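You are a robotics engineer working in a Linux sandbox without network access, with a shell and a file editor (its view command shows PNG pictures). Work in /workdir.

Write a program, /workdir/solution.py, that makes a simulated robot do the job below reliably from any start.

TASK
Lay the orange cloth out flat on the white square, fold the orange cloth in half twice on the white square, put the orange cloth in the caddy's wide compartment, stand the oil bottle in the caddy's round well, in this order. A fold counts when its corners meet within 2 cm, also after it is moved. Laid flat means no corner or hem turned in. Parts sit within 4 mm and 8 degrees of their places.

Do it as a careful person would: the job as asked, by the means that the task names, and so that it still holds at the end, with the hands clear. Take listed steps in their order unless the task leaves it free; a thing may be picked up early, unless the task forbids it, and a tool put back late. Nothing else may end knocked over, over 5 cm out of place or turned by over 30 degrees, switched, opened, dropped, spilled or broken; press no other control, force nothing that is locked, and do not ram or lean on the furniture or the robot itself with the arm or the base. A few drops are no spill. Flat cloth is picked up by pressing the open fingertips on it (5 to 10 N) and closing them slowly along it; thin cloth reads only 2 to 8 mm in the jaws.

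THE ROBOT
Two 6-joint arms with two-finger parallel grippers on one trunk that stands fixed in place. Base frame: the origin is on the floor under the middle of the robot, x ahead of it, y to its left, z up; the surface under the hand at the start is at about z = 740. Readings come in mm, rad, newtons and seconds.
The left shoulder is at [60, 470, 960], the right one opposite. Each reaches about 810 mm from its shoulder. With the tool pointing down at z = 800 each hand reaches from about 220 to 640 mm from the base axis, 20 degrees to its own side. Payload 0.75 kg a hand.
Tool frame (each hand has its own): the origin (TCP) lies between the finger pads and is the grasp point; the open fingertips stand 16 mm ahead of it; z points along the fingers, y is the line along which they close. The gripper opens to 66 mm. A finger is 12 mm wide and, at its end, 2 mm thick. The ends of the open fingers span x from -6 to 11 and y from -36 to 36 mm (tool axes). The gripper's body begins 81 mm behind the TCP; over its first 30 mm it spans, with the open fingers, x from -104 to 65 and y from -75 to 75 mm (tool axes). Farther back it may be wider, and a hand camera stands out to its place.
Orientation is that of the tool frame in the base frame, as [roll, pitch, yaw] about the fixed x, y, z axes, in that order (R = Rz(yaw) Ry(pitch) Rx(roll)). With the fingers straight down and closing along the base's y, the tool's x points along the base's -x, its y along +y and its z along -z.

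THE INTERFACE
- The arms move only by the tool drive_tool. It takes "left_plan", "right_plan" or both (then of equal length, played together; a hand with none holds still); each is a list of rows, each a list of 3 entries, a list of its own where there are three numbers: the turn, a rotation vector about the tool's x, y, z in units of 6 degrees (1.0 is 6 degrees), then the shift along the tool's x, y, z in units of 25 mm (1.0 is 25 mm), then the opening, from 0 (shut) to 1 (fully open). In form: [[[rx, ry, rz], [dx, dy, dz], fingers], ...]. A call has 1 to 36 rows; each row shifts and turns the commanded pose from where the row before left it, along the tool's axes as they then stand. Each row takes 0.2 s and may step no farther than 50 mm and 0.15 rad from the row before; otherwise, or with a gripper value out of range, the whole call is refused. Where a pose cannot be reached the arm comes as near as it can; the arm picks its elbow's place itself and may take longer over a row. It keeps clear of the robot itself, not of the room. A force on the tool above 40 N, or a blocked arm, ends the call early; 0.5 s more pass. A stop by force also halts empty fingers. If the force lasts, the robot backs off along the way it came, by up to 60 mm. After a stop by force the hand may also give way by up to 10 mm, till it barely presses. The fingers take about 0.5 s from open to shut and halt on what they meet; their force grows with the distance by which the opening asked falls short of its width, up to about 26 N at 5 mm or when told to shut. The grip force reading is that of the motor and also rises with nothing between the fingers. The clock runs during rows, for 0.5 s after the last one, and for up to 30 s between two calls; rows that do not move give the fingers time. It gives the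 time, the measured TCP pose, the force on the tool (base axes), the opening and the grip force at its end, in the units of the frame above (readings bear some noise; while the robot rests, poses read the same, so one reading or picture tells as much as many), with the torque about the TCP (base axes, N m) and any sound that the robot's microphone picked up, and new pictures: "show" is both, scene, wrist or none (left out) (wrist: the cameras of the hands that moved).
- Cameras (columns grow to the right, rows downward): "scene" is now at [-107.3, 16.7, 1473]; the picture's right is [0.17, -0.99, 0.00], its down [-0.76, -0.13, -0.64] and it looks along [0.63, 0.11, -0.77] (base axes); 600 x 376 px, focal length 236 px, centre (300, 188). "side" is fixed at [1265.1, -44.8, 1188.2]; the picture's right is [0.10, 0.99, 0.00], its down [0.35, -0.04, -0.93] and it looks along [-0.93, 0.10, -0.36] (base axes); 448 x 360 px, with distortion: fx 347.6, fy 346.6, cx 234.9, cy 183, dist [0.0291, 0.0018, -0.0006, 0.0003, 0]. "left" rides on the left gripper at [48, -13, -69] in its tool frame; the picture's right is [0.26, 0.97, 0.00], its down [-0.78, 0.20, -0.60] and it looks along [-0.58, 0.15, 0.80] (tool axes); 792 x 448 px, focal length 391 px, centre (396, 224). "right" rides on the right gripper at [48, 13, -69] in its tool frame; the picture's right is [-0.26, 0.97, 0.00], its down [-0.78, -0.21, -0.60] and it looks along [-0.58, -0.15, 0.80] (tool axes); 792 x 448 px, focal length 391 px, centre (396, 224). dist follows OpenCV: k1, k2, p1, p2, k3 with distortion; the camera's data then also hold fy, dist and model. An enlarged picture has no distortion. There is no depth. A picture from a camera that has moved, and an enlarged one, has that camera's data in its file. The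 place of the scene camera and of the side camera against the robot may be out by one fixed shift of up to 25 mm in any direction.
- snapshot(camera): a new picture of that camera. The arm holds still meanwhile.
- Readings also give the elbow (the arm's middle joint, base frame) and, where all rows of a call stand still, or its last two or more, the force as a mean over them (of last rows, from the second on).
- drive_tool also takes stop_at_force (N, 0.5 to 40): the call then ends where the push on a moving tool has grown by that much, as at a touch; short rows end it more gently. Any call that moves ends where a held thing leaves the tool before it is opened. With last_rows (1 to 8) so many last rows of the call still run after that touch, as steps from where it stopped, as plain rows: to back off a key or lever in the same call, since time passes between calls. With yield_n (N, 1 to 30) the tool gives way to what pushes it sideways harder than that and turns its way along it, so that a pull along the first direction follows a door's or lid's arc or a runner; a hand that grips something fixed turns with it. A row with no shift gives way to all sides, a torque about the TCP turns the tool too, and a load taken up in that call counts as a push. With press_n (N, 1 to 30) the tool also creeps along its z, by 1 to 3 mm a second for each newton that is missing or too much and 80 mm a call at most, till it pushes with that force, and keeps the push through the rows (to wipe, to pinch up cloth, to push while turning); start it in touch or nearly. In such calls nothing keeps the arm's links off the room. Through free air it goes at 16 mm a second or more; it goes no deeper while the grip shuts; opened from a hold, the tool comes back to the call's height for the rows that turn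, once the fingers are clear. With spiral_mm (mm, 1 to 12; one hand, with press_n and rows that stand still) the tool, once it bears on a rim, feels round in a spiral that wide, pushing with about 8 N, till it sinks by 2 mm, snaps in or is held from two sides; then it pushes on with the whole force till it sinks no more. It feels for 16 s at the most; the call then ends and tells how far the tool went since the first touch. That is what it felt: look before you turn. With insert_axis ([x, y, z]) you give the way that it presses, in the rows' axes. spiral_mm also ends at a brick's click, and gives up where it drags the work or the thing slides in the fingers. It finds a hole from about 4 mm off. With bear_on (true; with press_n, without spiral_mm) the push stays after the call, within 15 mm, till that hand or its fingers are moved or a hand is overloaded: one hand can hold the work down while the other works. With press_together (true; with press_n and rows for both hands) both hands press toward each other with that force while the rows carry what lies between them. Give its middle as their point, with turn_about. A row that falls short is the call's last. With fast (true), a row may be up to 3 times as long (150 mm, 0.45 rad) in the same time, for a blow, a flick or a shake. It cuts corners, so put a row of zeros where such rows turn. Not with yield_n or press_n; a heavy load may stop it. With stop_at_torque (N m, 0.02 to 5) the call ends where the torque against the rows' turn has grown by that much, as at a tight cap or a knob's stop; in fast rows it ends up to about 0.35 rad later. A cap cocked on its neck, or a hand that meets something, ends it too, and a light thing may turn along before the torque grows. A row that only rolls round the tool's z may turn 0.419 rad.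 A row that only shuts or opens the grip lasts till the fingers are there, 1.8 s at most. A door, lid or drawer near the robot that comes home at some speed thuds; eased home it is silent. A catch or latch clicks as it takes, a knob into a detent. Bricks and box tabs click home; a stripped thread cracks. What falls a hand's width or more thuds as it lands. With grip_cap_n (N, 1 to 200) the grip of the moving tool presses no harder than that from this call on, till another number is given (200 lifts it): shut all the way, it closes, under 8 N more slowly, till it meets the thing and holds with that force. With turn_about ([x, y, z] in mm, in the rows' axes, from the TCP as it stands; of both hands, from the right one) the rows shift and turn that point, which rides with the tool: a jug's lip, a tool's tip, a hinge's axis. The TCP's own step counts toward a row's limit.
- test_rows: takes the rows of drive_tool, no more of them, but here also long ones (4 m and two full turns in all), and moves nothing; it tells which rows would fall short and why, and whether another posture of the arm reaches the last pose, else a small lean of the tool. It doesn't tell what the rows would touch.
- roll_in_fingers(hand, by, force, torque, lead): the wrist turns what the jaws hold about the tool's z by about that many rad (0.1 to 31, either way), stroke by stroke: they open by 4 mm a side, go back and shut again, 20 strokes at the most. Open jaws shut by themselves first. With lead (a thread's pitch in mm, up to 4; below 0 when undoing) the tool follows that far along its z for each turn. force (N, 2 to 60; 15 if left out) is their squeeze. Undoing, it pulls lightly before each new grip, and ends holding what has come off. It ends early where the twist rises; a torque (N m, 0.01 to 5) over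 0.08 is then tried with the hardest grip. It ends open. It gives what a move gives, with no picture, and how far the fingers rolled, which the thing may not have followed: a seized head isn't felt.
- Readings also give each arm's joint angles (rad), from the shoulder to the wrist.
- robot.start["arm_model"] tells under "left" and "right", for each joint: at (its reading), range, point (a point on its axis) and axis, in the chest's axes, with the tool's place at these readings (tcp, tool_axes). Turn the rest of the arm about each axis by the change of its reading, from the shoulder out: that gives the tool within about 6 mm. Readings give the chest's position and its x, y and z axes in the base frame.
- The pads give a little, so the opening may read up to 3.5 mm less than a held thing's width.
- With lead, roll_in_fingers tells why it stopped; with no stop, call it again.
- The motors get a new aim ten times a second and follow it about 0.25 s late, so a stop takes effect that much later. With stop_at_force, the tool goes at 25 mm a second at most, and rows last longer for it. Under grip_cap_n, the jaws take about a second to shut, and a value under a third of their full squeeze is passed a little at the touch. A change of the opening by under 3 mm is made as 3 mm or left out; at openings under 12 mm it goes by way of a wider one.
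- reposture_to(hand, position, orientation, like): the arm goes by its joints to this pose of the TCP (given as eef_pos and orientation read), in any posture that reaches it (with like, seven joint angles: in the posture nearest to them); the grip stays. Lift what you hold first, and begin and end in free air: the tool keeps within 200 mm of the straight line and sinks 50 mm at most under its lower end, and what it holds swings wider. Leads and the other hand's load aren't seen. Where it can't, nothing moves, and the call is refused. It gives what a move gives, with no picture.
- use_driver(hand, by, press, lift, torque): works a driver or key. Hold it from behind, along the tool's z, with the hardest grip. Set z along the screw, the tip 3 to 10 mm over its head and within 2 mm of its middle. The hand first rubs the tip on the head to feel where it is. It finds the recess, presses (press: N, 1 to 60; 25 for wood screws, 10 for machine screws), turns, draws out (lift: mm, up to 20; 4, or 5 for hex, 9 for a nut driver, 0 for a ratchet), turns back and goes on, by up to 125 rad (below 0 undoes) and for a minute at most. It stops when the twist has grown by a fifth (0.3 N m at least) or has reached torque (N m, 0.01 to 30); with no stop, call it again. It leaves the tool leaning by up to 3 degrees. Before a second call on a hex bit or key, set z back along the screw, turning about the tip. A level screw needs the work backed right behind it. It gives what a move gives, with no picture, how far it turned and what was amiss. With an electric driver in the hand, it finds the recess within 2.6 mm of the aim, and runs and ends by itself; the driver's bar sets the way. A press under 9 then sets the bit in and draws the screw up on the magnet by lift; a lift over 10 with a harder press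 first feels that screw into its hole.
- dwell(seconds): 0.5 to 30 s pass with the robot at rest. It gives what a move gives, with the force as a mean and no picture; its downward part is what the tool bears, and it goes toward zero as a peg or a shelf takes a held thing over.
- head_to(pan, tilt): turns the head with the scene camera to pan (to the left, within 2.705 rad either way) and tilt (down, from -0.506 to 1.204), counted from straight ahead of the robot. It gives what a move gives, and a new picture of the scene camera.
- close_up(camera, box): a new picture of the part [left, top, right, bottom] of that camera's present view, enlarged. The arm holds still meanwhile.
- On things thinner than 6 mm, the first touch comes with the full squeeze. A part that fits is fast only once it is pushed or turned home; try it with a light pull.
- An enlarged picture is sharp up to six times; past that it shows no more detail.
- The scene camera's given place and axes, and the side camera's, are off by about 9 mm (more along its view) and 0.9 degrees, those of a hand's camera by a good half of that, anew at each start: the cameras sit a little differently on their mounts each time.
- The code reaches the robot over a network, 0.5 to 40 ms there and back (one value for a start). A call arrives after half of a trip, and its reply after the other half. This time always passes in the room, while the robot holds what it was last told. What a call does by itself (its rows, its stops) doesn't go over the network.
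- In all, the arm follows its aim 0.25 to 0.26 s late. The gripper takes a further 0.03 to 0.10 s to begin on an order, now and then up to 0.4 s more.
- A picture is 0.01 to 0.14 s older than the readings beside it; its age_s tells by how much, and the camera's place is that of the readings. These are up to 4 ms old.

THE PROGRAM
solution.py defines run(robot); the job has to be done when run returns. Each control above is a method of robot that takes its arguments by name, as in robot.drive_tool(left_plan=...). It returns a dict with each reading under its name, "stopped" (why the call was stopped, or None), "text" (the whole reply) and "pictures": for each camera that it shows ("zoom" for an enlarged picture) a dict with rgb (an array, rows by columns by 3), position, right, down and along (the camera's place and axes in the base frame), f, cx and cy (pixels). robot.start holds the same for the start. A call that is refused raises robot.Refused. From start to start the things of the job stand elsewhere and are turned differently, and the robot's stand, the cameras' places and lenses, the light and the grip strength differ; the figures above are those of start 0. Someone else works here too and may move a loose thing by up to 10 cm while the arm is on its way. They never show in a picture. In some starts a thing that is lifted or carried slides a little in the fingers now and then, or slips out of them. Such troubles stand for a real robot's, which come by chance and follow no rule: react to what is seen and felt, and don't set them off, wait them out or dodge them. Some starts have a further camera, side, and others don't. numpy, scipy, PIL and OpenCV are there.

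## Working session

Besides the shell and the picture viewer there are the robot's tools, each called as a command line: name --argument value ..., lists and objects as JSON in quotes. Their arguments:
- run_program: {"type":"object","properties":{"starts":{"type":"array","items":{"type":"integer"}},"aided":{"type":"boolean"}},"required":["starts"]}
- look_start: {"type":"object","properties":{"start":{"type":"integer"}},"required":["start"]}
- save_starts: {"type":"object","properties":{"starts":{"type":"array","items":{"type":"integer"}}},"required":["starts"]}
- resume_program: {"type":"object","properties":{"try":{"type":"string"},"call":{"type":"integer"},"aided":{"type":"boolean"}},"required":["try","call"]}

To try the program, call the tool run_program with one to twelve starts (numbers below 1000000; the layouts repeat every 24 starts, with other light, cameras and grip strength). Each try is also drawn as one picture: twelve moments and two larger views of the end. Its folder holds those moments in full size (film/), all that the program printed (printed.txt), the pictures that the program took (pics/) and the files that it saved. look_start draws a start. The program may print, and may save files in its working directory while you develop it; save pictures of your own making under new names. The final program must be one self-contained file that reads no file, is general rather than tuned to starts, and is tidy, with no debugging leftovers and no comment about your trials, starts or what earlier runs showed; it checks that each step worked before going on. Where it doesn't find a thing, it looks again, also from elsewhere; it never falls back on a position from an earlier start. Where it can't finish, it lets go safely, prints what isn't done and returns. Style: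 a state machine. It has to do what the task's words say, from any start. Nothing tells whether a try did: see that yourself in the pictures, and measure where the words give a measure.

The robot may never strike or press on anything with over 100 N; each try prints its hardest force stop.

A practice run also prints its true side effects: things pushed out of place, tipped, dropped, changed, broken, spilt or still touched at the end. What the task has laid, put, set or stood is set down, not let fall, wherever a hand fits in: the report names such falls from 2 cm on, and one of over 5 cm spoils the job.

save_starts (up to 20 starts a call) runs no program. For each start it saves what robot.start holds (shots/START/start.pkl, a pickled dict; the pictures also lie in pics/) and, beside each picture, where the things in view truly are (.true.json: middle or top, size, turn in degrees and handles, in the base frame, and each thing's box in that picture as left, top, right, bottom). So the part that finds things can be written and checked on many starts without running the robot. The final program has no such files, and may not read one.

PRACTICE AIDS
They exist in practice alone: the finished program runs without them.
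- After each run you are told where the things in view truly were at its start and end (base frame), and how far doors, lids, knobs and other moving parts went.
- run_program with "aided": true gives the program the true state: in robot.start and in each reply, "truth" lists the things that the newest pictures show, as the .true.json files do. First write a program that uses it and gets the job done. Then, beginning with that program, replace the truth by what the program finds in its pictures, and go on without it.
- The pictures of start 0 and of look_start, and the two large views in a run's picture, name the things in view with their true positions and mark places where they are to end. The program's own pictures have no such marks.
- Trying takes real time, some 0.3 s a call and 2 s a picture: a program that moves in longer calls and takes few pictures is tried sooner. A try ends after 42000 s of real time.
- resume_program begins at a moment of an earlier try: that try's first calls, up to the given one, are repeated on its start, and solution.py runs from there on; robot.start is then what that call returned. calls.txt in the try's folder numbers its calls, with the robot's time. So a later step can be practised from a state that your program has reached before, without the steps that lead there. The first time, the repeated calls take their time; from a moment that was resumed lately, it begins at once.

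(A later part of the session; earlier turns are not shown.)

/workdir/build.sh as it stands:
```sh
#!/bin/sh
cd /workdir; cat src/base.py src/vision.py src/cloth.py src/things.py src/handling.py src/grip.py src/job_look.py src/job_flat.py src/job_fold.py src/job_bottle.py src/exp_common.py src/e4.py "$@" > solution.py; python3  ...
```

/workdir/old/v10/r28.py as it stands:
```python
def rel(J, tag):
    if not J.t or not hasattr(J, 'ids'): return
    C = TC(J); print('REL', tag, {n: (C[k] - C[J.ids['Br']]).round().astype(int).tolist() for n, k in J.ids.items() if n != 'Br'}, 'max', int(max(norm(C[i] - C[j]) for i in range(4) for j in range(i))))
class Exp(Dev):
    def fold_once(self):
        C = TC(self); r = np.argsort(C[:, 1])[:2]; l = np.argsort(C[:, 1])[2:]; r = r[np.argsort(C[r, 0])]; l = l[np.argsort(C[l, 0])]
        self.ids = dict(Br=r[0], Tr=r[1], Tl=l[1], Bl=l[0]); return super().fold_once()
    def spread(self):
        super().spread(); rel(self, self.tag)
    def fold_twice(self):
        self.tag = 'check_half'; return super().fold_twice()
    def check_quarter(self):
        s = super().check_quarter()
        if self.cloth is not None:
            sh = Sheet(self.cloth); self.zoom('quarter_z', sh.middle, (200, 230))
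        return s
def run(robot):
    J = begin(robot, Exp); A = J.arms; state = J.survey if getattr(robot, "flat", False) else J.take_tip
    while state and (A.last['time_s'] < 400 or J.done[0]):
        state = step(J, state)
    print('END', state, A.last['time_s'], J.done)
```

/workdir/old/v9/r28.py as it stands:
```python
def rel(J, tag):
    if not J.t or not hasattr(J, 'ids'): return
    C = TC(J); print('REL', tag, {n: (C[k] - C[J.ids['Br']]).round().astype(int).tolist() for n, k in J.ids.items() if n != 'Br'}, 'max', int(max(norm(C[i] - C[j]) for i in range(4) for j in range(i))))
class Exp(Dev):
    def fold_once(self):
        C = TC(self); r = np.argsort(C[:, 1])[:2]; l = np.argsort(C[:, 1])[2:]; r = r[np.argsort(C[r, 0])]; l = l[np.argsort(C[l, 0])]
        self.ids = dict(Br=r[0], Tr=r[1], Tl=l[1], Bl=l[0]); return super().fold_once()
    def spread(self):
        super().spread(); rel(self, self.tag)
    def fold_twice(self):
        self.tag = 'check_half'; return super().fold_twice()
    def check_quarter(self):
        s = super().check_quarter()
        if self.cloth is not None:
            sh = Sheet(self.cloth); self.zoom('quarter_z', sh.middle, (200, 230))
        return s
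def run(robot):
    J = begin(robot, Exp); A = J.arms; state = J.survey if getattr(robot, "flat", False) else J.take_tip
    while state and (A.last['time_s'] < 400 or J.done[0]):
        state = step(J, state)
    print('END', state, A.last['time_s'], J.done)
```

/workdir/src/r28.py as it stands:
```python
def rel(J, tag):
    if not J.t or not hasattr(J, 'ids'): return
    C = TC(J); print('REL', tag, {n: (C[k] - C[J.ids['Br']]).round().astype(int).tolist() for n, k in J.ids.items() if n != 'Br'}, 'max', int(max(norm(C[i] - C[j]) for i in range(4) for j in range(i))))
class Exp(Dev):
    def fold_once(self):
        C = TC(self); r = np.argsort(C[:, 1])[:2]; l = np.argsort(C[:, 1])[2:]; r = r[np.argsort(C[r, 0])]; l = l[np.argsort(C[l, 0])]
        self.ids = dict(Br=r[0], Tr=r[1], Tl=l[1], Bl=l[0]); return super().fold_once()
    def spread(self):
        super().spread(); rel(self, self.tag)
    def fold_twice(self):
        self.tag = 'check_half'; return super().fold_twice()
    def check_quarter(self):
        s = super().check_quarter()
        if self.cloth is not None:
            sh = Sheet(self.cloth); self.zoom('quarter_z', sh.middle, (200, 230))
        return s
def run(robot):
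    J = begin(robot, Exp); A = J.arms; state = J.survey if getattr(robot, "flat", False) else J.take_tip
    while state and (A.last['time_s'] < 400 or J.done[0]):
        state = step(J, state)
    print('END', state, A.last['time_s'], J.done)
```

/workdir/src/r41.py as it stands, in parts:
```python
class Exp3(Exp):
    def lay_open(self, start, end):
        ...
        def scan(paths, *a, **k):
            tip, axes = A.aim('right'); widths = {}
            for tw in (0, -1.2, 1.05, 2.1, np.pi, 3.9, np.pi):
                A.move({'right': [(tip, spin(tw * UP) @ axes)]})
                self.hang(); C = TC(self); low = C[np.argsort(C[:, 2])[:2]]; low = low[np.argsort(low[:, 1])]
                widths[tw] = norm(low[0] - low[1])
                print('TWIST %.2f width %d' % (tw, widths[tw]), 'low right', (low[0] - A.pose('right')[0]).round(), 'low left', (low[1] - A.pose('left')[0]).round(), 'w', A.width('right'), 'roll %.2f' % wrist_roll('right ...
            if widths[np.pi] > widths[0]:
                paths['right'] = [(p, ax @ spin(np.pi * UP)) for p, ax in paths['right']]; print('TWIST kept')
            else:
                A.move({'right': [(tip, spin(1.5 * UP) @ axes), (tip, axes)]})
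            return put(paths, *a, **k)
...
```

```bash
cd /workdir; sed -i 's/spin(tw \* UP) @ axes/axes @ spin(-tw * UP)/; s/spin(1.5 \* UP) @ axes/axes @ spin(-1.5 * UP)/' src/r41.py; ./build.sh src/r28.py src/r41.py; timeout 500 python3 sur/mock.py 1 2>&1 | tail -15 | cut -c1-200; cat sur/mock.py | head -60; ls sur
```

```text
done 1 71.00000000000037 30
# local mock of the robot interface (my own stand-in physics), for smoke tests only
import sys, os; sys.path.insert(0,'/workdir/sur')
from rec import *
Z=np.array([0,0,740.])
class Refused(Exception): pass
class Mock:
    Refused=Refused
    def __init__(m,seed,S=None,flat=False):
        rng=m.rng=np.random.default_rng(seed); m.S=np.array(S or [(450,60),(500,10),(500,110),(400,10),(600,10),(500,-90),(550,60)][seed%7],float)
        s=m.s=Sim(tc=.01,n=14,young=3e3,visc=1.5,mu=.8,mut=.8)
        if not flat: heap(s,rng)
        to=m.S if flat else np.array([m.S[0]-40,m.S[1]-370]); s.d.qpos.reshape(-1,3)[:,:2]+=(to-s.P[:,:2].mean(0))/1000; mujoco.mj_forward(s.m,s.d)
        m.t=0; m.idle=0; m.cmd={h:(np.array([300+rng.uniform(0,30),SIDE[h]*200,1050.]),attitude()) for h in HANDS}; m.w={h:66. for h in HANDS}; m.held={h:False for h in HANDS}; m.open={h:[] for h in HANDS}
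        m.pan,m.tilt=0,.85; m.start=m.reply({'scene':m.scene()}); m.calls=0
    def scene(m,box=(0,0,600,376)):
        t=m.tilt; l,tp,r,b=box; k=min(600/(r-l),376/(b-tp)); W,H=int((r-l)*k),int((b-tp)*k)
        return m.render(np.array([-107,0,1473.]),np.array([0,-1,0.]),np.array([-np.sin(t),0,-np.cos(t)]),np.array([np.cos(t),0,-np.sin(t)]),236*k,(300-l)*k,(188-tp)*k,W,H)
    def wrist(m,h):
        p,R=m.cmd[h]; g=SIDE[h]; B=np.array([[.26*g,.97,0],[-.78,.2*g,-.6],[-.58,.15*g,.8]]); u,_,v=np.linalg.svd(B); B=u@v@R.T
        return m.render(p+R@[48,-13*g,-69],*B,391,396,224,792,448)
    def render(m,pos,right,down,along,f,cx,cy,W,H):
        B=np.array([right,down,along]); im=np.full((H,W,3),120,np.uint8)
        def poly(P,c,n=1):
            P=np.concatenate([np.linspace(a,b,n,endpoint=False) for a,b in zip(P,np.roll(P,-1,0))]) if n>1 else P
            Q=(P-pos)@B.T; Q=Q[Q[:,2]>15]
            if len(Q)>2: cv2.fillConvexPoly(im,cv2.convexHull(((Q[:,:2]/Q[:,2:]*f+[cx-.5,cy-.5])*8).astype(np.int32)),c,cv2.LINE_AA,3)
        poly(raised(rectangle(m.S+[30,60],(760,1300)),740),(160,135,110),30); poly(raised(rectangle(m.S,380),740),(195,195,195),30)
        P=m.s.P+Z; T=P[m.s.tri]; n=np.cross(T[:,1]-T[:,0],T[:,2]-T[:,0]); n=np.abs(n[:,2])/np.linalg.norm(n,axis=1)
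        for k in np.argsort(-np.linalg.norm(T.mean(1)-pos,axis=1)): poly(T[k],(np.array([175,115,50])*(.75+.25*n[k])).tolist())
        poly(raised(rectangle(np.array([50,0.]),(244,1200)),833),(60,60,70),30)
        return dict(rgb=im,position=pos,right=right,down=down,along=along,f=f,cx=cx,cy=cy)
    def reply(m,pics=None,text=''):
        r=dict(time_s=m.t,stopped=None,text=text,pictures=pics or {})
        for h in HANDS:
            p,R=m.cmd[h]; p=p+max(0,740.5+9*norm(R[:2,2])-(p+16*R[:,2])[2])*UP
            r.update({h+'_eef_pos':p.tolist(),h+'_orientation':Rotation.from_matrix(R).as_euler('xyz').tolist(),h+'_contact_force':[0,0,0],h+'_grip_width':max(m.w[h],2.*m.held[h]),h+'_grip_force':0,h+'_joint angles':[0]*7})
        r['truth']=[dict(name='orange cloth',own_corners=(m.s.corners()+Z).round().tolist(),lies_open=round(outline(m.s).area/9e4,2) if pics else 0,top_z=round(m.s.P[:,2].max()+740)),dict(name='white square',top=[*m.S,740])]
        return r
    def tip(m,h): p,R=m.cmd[h]; t=p+16*R[:,2]-Z; t[2]=max(t[2],1); return t
    def step(m,T):
        m.t+=T; g={h[0]:(m.tip(h)+m.off[h],) for h in HANDS if m.held[h]}; m.idle=0 if g else m.idle+T
        if m.idle<1: m.s.go(T,**g)
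    off={}
    def drive_tool(m,left_plan=None,right_plan=None,show=None,fast=False,**o):
        plans={h:p for h,p in (('left',left_plan),('right',right_plan)) if p is not None}; n={len(p) for p in plans.values()}; text=''; m.calls+=1
        assert len(n)==1 and 1<=min(n)<=36
        for k in range(min(n)):
            for h,p in plans.items():
                r,d,f=p[k]; r=np.radians(6)*np.array(r); d=25*np.array(d); assert 0<=f<=1 and norm(r)<=.15*(1+2*fast) and norm(d)<=50*(1+2*fast)
                P,R=m.cmd[h]; P,R=P+R@d,R@spin(r); tip=P+16*R[:,2]
                if extension(h,tip,R)>596: text='out of reach'; print('MOCK out of reach',h,tip.round()); break
                if abs(wrist_bend(h,tip,R))<.12: print('MOCK singular',h,tip.round())
                m.cmd[h]=(P,R); w=f*66
                if w>12: m.open[h]=(m.open[h]+[(m.tip(h),w)] if w<m.w[h] else [(m.tip(h),w)])[-5:]
                if w<8 and m.w[h]>=8:
                    c,ww=m.open[h][0] if m.open[h] else (m.tip(h),20); q=(m.s.P-raised(c,m.tip(h)[2]))@R; cost=np.maximum(np.abs(q[:,0])/13,np.abs(q[:,1])/(ww/2+5))+(q[:,2]>14)*9+(q[:,2]<-60)*9
                    idx=np.flatnonzero(cost<max(1,min(cost.min()+.01,1.4)))
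                    if len(idx):
                        m.s.grab(h[0],idx); m.held[h]=True; m.off[h]=2*UP; E=m.s.e0+'lr'.index(h[0])*m.s.n**2+idx; m.s.m.eq_data[E,3:6]*=.5
                if w>=8 and m.held[h]: m.s.drop(h[0]); m.held[h]=False
a.py
b.py
f1.py
f1a.txt
mock.py
out0
out1
out2
out3
out4
out5
rec.py
sur.py
t0.py
t1.py
```

run_program --starts '[24,26,28,30,34,36,37,40,42,43,44,45]' --aided true

```text
start 24: the program ran to its end; ended at 128 s after 79 calls; force stops 0; side effects: none; picture: runs/058_start24/film.png
truly, at the start (base frame, mm): orange cloth middle [434.0, -340.0, 761.0], its own corners [[487.0, -353.0, 741.0], [456.0, -250.0, 741.0], [454.0, -362.0, 773.0], [384.0, -446.0, 742.0]], 22% lying open; white square top [450.0, 60.0, 740.0], turned -90.0 degrees; caddy's wide compartment top [425.0, 390.0, 746.0], turned -90.0 degrees; brown oil bottle middle [402.0, 564.0, 797.0], turned -81.0 degrees; wooden care caddy middle [450.0, 390.0, 760.0], turned -90.0 degrees
truly, at the end (base frame, mm): orange cloth middle [432.0, 35.0, 743.0], its own corners [[550.0, -138.0, 747.0], [609.0, 152.0, 741.0], [299.0, 200.0, 744.0], [295.0, -62.0, 741.0]], 90% lying open; white square top [450.0, 60.0, 740.0], turned -90.0 degrees; caddy's wide compartment top [425.0, 390.0, 746.0], turned -90.0 degrees; brown oil bottle middle [402.0, 564.0, 797.0], turned -81.0 degrees; wooden care caddy middle [450.0, 390.0, 760.0], turned -90.0 degrees

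start 26: the program ran to its end; ended at 137 s after 81 calls; force stops 0; side effects: none; picture: runs/058_start26/film.png
truly, at the start (base frame, mm): orange cloth middle [557.0, -337.0, 762.0], its own corners [[597.0, -345.0, 741.0], [550.0, -238.0, 741.0], [620.0, -320.0, 768.0], [531.0, -443.0, 741.0]], 19% lying open; white square top [550.0, 60.0, 740.0], turned -90.0 degrees; caddy's wide compartment top [525.0, 390.0, 746.0], turned -90.0 degrees; brown oil bottle middle [515.0, 556.0, 797.0], turned -88.0 degrees
truly, at the end (base frame, mm): orange cloth middle [416.0, 28.0, 748.0], its own corners [[480.0, -143.0, 753.0], [597.0, 119.0, 741.0], [297.0, 181.0, 742.0], [305.0, -76.0, 745.0]], 73% lying open; white square top [550.0, 60.0, 740.0], turned -90.0 degrees; caddy's wide compartment top [525.0, 390.0, 746.0], turned -90.0 degrees; brown oil bottle middle [515.0, 556.0, 797.0], turned -88.0 degrees; wooden care caddy middle [550.0, 390.0, 760.0], turned -90.0 degrees

start 28: the program ran to its end; ended at 138 s after 81 calls; force stops 0; side effects: none; picture: runs/058_start28/film.png
truly, at the start (base frame, mm): orange cloth middle [479.0, -332.0, 763.0], its own corners [[532.0, -323.0, 741.0], [464.0, -260.0, 741.0], [529.0, -320.0, 780.0], [444.0, -459.0, 741.0]], 20% lying open; white square top [450.0, 10.0, 740.0], turned -90.0 degrees; caddy's wide compartment top [425.0, 340.0, 746.0], turned -90.0 degrees; brown oil bottle middle [432.0, 479.0, 797.0], turned -87.0 degrees; wooden care caddy middle [450.0, 340.0, 760.0], turned -90.0 degrees
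truly, at the end (base frame, mm): orange cloth middle [417.0, -27.0, 745.0], its own corners [[525.0, -195.0, 749.0], [590.0, 92.0, 741.0], [279.0, 127.0, 746.0], [317.0, -149.0, 741.0]], 85% lying open; white square top [450.0, 10.0, 740.0], turned -90.0 degrees; caddy's wide compartment top [425.0, 340.0, 746.0], turned -90.0 degrees; brown oil bottle middle [432.0, 479.0, 797.0], turned -87.0 degrees; wooden care caddy middle [450.0, 340.0, 760.0], turned -90.0 degrees

start 30: the program ran to its end; ended at 75 s after 51 calls; force stops 0; side effects: none; picture: runs/058_start30/film.png
truly, at the start (base frame, mm): orange cloth middle [511.0, -379.0, 759.0], its own corners [[560.0, -370.0, 741.0], [484.0, -304.0, 741.0], [477.0, -313.0, 806.0], [458.0, -516.0, 741.0]], 25% lying open; white square top [500.0, 10.0, 740.0], turned -90.0 degrees; caddy's wide compartment top [475.0, 340.0, 746.0], turned -90.0 degrees; brown oil bottle middle [506.0, 508.0, 797.0], turned -90.0 degrees; wooden care caddy middle [500.0, 340.0, 760.0], turned -90.0 degrees
truly, at the end (base frame, mm): orange cloth middle [530.0, 30.0, 744.0], its own corners [[479.0, 100.0, 741.0], [514.0, 228.0, 750.0], [358.0, -32.0, 741.0], [612.0, -159.0, 741.0]], 69% lying open; white square top [500.0, 10.0, 740.0], turned -90.0 degrees; caddy's wide compartment top [475.0, 340.0, 746.0], turned -90.0 degrees; brown oil bottle middle [506.0, 508.0, 797.0], turned -90.0 degrees; wooden care caddy middle [500.0, 340.0, 760.0], turned -90.0 degrees

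start 34: the program ran to its end; ended at 126 s after 81 calls; force stops 0; side effects: none; picture: runs/058_start34/film.png
truly, at the start (base frame, mm): orange cloth middle [535.0, -362.0, 762.0], its own corners [[576.0, -358.0, 741.0], [517.0, -273.0, 741.0], [608.0, -326.0, 783.0], [471.0, -487.0, 741.0]], 22% lying open; white square top [600.0, 10.0, 740.0], turned -90.0 degrees; caddy's wide compartment top [575.0, 340.0, 746.0], turned -90.0 degrees; brown oil bottle middle [597.0, 520.0, 797.0], turned -93.0 degrees
truly, at the end (base frame, mm): orange cloth middle [486.0, -2.0, 742.0], its own corners [[631.0, 154.0, 750.0], [346.0, 139.0, 741.0], [344.0, -145.0, 764.0], [627.0, -153.0, 744.0]], 96% lying open; white square top [600.0, 10.0, 740.0], turned -90.0 degrees; caddy's wide compartment top [575.0, 340.0, 746.0], turned -90.0 degrees; brown oil bottle middle [597.0, 520.0, 797.0], turned -93.0 degrees; wooden care caddy middle [600.0, 340.0, 760.0], turned -90.0 degrees

start 36: the program ran to its end; ended at 96 s after 63 calls; force stops 0; side effects: none; picture: runs/058_start36/film.png
truly, at the start (base frame, mm): orange cloth middle [587.0, -316.0, 760.0], its own corners [[631.0, -327.0, 741.0], [594.0, -217.0, 741.0], [642.0, -306.0, 763.0], [489.0, -402.0, 741.0]], 22% lying open; white square top [600.0, 10.0, 740.0], turned -90.0 degrees; caddy's wide compartment top [575.0, 340.0, 746.0], turned -90.0 degrees; brown oil bottle middle [567.0, 528.0, 797.0], turned -84.0 degrees
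truly, at the end (base frame, mm): orange cloth middle [477.0, -5.0, 743.0], its own corners [[332.0, 147.0, 741.0], [354.0, -129.0, 748.0], [613.0, -167.0, 741.0], [644.0, 129.0, 742.0]], 92% lying open; white square top [600.0, 10.0, 740.0], turned -90.0 degrees; caddy's wide compartment top [575.0, 340.0, 746.0], turned -90.0 degrees; brown oil bottle middle [567.0, 528.0, 797.0], turned -84.0 degrees; wooden care caddy middle [600.0, 340.0, 760.0], turned -90.0 degrees

start 37: the program ran to its end; ended at 110 s after 75 calls; force stops 0; side effects: none; picture: runs/058_start37/film.png
truly, at the start (base frame, mm): orange cloth middle [493.0, -355.0, 760.0], its own corners [[526.0, -351.0, 741.0], [468.0, -251.0, 741.0], [531.0, -281.0, 757.0], [457.0, -427.0, 773.0]], 24% lying open; white square top [550.0, 10.0, 740.0], turned -90.0 degrees; caddy's wide compartment top [525.0, 340.0, 746.0], turned -90.0 degrees; brown oil bottle middle [532.0, 502.0, 797.0], turned -74.0 degrees
truly, at the end (base frame, mm): orange cloth middle [448.0, 0.0, 742.0], its own corners [[569.0, -174.0, 750.0], [624.0, 112.0, 741.0], [322.0, 170.0, 745.0], [287.0, -83.0, 748.0]], 95% lying open; white square top [550.0, 10.0, 740.0], turned -90.0 degrees; caddy's wide compartment top [525.0, 340.0, 746.0], turned -90.0 degrees; brown oil bottle middle [532.0, 502.0, 797.0], turned -74.0 degrees; wooden care caddy middle [550.0, 340.0, 760.0], turned -90.0 degrees

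start 40: the program ran to its end; ended at 90 s after 62 calls; force stops 0; side effects: none; picture: runs/058_start40/film.png
truly, at the start (base frame, mm): orange cloth middle [589.0, -334.0, 760.0], its own corners [[631.0, -364.0, 741.0], [603.0, -247.0, 741.0], [615.0, -323.0, 783.0], [540.0, -448.0, 741.0]], 23% lying open; white square top [550.0, 60.0, 740.0], turned -90.0 degrees; caddy's wide compartment top [525.0, 390.0, 746.0], turned -90.0 degrees; brown oil bottle middle [527.0, 564.0, 797.0], turned -109.0 degrees; wooden care caddy middle [550.0, 390.0, 760.0], turned -90.0 degrees
truly, at the end (base frame, mm): orange cloth middle [464.0, 38.0, 742.0], its own corners [[319.0, 183.0, 747.0], [307.0, -97.0, 747.0], [600.0, -121.0, 747.0], [632.0, 173.0, 741.0]], 96% lying open; white square top [550.0, 60.0, 740.0], turned -90.0 degrees; caddy's wide compartment top [525.0, 390.0, 746.0], turned -90.0 degrees; brown oil bottle middle [527.0, 564.0, 797.0], turned -109.0 degrees; wooden care caddy middle [550.0, 390.0, 760.0], turned -90.0 degrees

start 42: the program ran to its end; ended at 125 s after 80 calls; force stops 0; side effects: none; picture: runs/058_start42/film.png
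truly, at the start (base frame, mm): orange cloth middle [565.0, -332.0, 758.0], its own corners [[610.0, -333.0, 741.0], [553.0, -245.0, 741.0], [634.0, -325.0, 766.0], [493.0, -448.0, 741.0]], 23% lying open; white square top [600.0, 10.0, 740.0], turned -90.0 degrees; caddy's wide compartment top [575.0, 340.0, 746.0], turned -90.0 degrees; brown oil bottle middle [566.0, 513.0, 797.0], turned -103.0 degrees; wooden care caddy middle [600.0, 340.0, 760.0], turned -90.0 degrees
truly, at the end (base frame, mm): orange cloth middle [455.0, 16.0, 743.0], its own corners [[358.0, -145.0, 745.0], [593.0, -132.0, 753.0], [597.0, 177.0, 741.0], [325.0, 150.0, 741.0]], 88% lying open; white square top [600.0, 10.0, 740.0], turned -90.0 degrees; caddy's wide compartment top [575.0, 340.0, 746.0], turned -90.0 degrees; brown oil bottle middle [566.0, 513.0, 797.0], turned -103.0 degrees; wooden care caddy middle [600.0, 340.0, 760.0], turned -90.0 degrees

start 43: the program ran to its end; ended at 90 s after 62 calls; force stops 0; side effects: none; picture: runs/058_start43/film.png
truly, at the start (base frame, mm): orange cloth middle [531.0, -298.0, 762.0], its own corners [[578.0, -292.0, 741.0], [515.0, -211.0, 741.0], [568.0, -253.0, 747.0], [506.0, -415.0, 741.0]], 23% lying open; white square top [500.0, 10.0, 740.0], turned -90.0 degrees; caddy's wide compartment top [475.0, 340.0, 746.0], turned -90.0 degrees; brown oil bottle middle [506.0, 515.0, 797.0], turned -98.0 degrees
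truly, at the end (base frame, mm): orange cloth middle [469.0, 9.0, 742.0], its own corners [[597.0, -17.0, 742.0], [630.0, 146.0, 741.0], [315.0, 144.0, 746.0], [310.0, -101.0, 742.0]], 83% lying open; white square top [500.0, 10.0, 740.0], turned -90.0 degrees; brown oil bottle middle [506.0, 515.0, 797.0], turned -98.0 degrees; wooden care caddy middle [500.0, 340.0, 760.0], turned -90.0 degrees

start 44: the program ran to its end; ended at 124 s after 85 calls; force stops 0; side effects: none; picture: runs/058_start44/film.png
truly, at the start (base frame, mm): orange cloth middle [537.0, -344.0, 764.0], its own corners [[583.0, -349.0, 741.0], [553.0, -247.0, 741.0], [600.0, -309.0, 781.0], [504.0, -446.0, 741.0]], 20% lying open; white square top [550.0, 60.0, 740.0], turned -90.0 degrees; caddy's wide compartment top [525.0, 390.0, 746.0], turned -90.0 degrees; brown oil bottle middle [501.0, 539.0, 797.0], turned -88.0 degrees; wooden care caddy middle [550.0, 390.0, 760.0], turned -90.0 degrees
truly, at the end (base frame, mm): orange cloth middle [442.0, 41.0, 744.0], its own corners [[324.0, -59.0, 763.0], [334.0, 183.0, 741.0], [613.0, 157.0, 742.0], [516.0, -84.0, 741.0]], 87% lying open; white square top [550.0, 60.0, 740.0], turned -90.0 degrees; caddy's wide compartment top [525.0, 390.0, 746.0], turned -90.0 degrees; brown oil bottle middle [501.0, 539.0, 797.0], turned -88.0 degrees; wooden care caddy middle [550.0, 390.0, 760.0], turned -90.0 degrees

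start 45: the program ran to its end; ended at 180 s after 113 calls; force stops 0; side effects: none; picture: runs/058_start45/film.png
truly, at the start (base frame, mm): orange cloth middle [429.0, -349.0, 761.0], its own corners [[471.0, -359.0, 741.0], [425.0, -254.0, 741.0], [488.0, -318.0, 756.0], [384.0, -457.0, 743.0]], 19% lying open; white square top [400.0, 10.0, 740.0], turned -90.0 degrees; caddy's wide compartment top [375.0, 340.0, 746.0], turned -90.0 degrees; brown oil bottle middle [368.0, 504.0, 797.0], turned -94.0 degrees; wooden care caddy middle [400.0, 340.0, 760.0], turned -90.0 degrees
truly, at the end (base frame, mm): orange cloth middle [425.0, -2.0, 746.0], its own corners [[307.0, -128.0, 748.0], [311.0, 115.0, 743.0], [592.0, 131.0, 741.0], [510.0, -110.0, 741.0]], 80% lying open; white square top [400.0, 10.0, 740.0], turned -90.0 degrees; caddy's wide compartment top [375.0, 340.0, 746.0], turned -90.0 degrees; brown oil bottle middle [368.0, 504.0, 797.0], turned -94.0 degrees; wooden care caddy middle [400.0, 340.0, 760.0], turned -90.0 degrees
```

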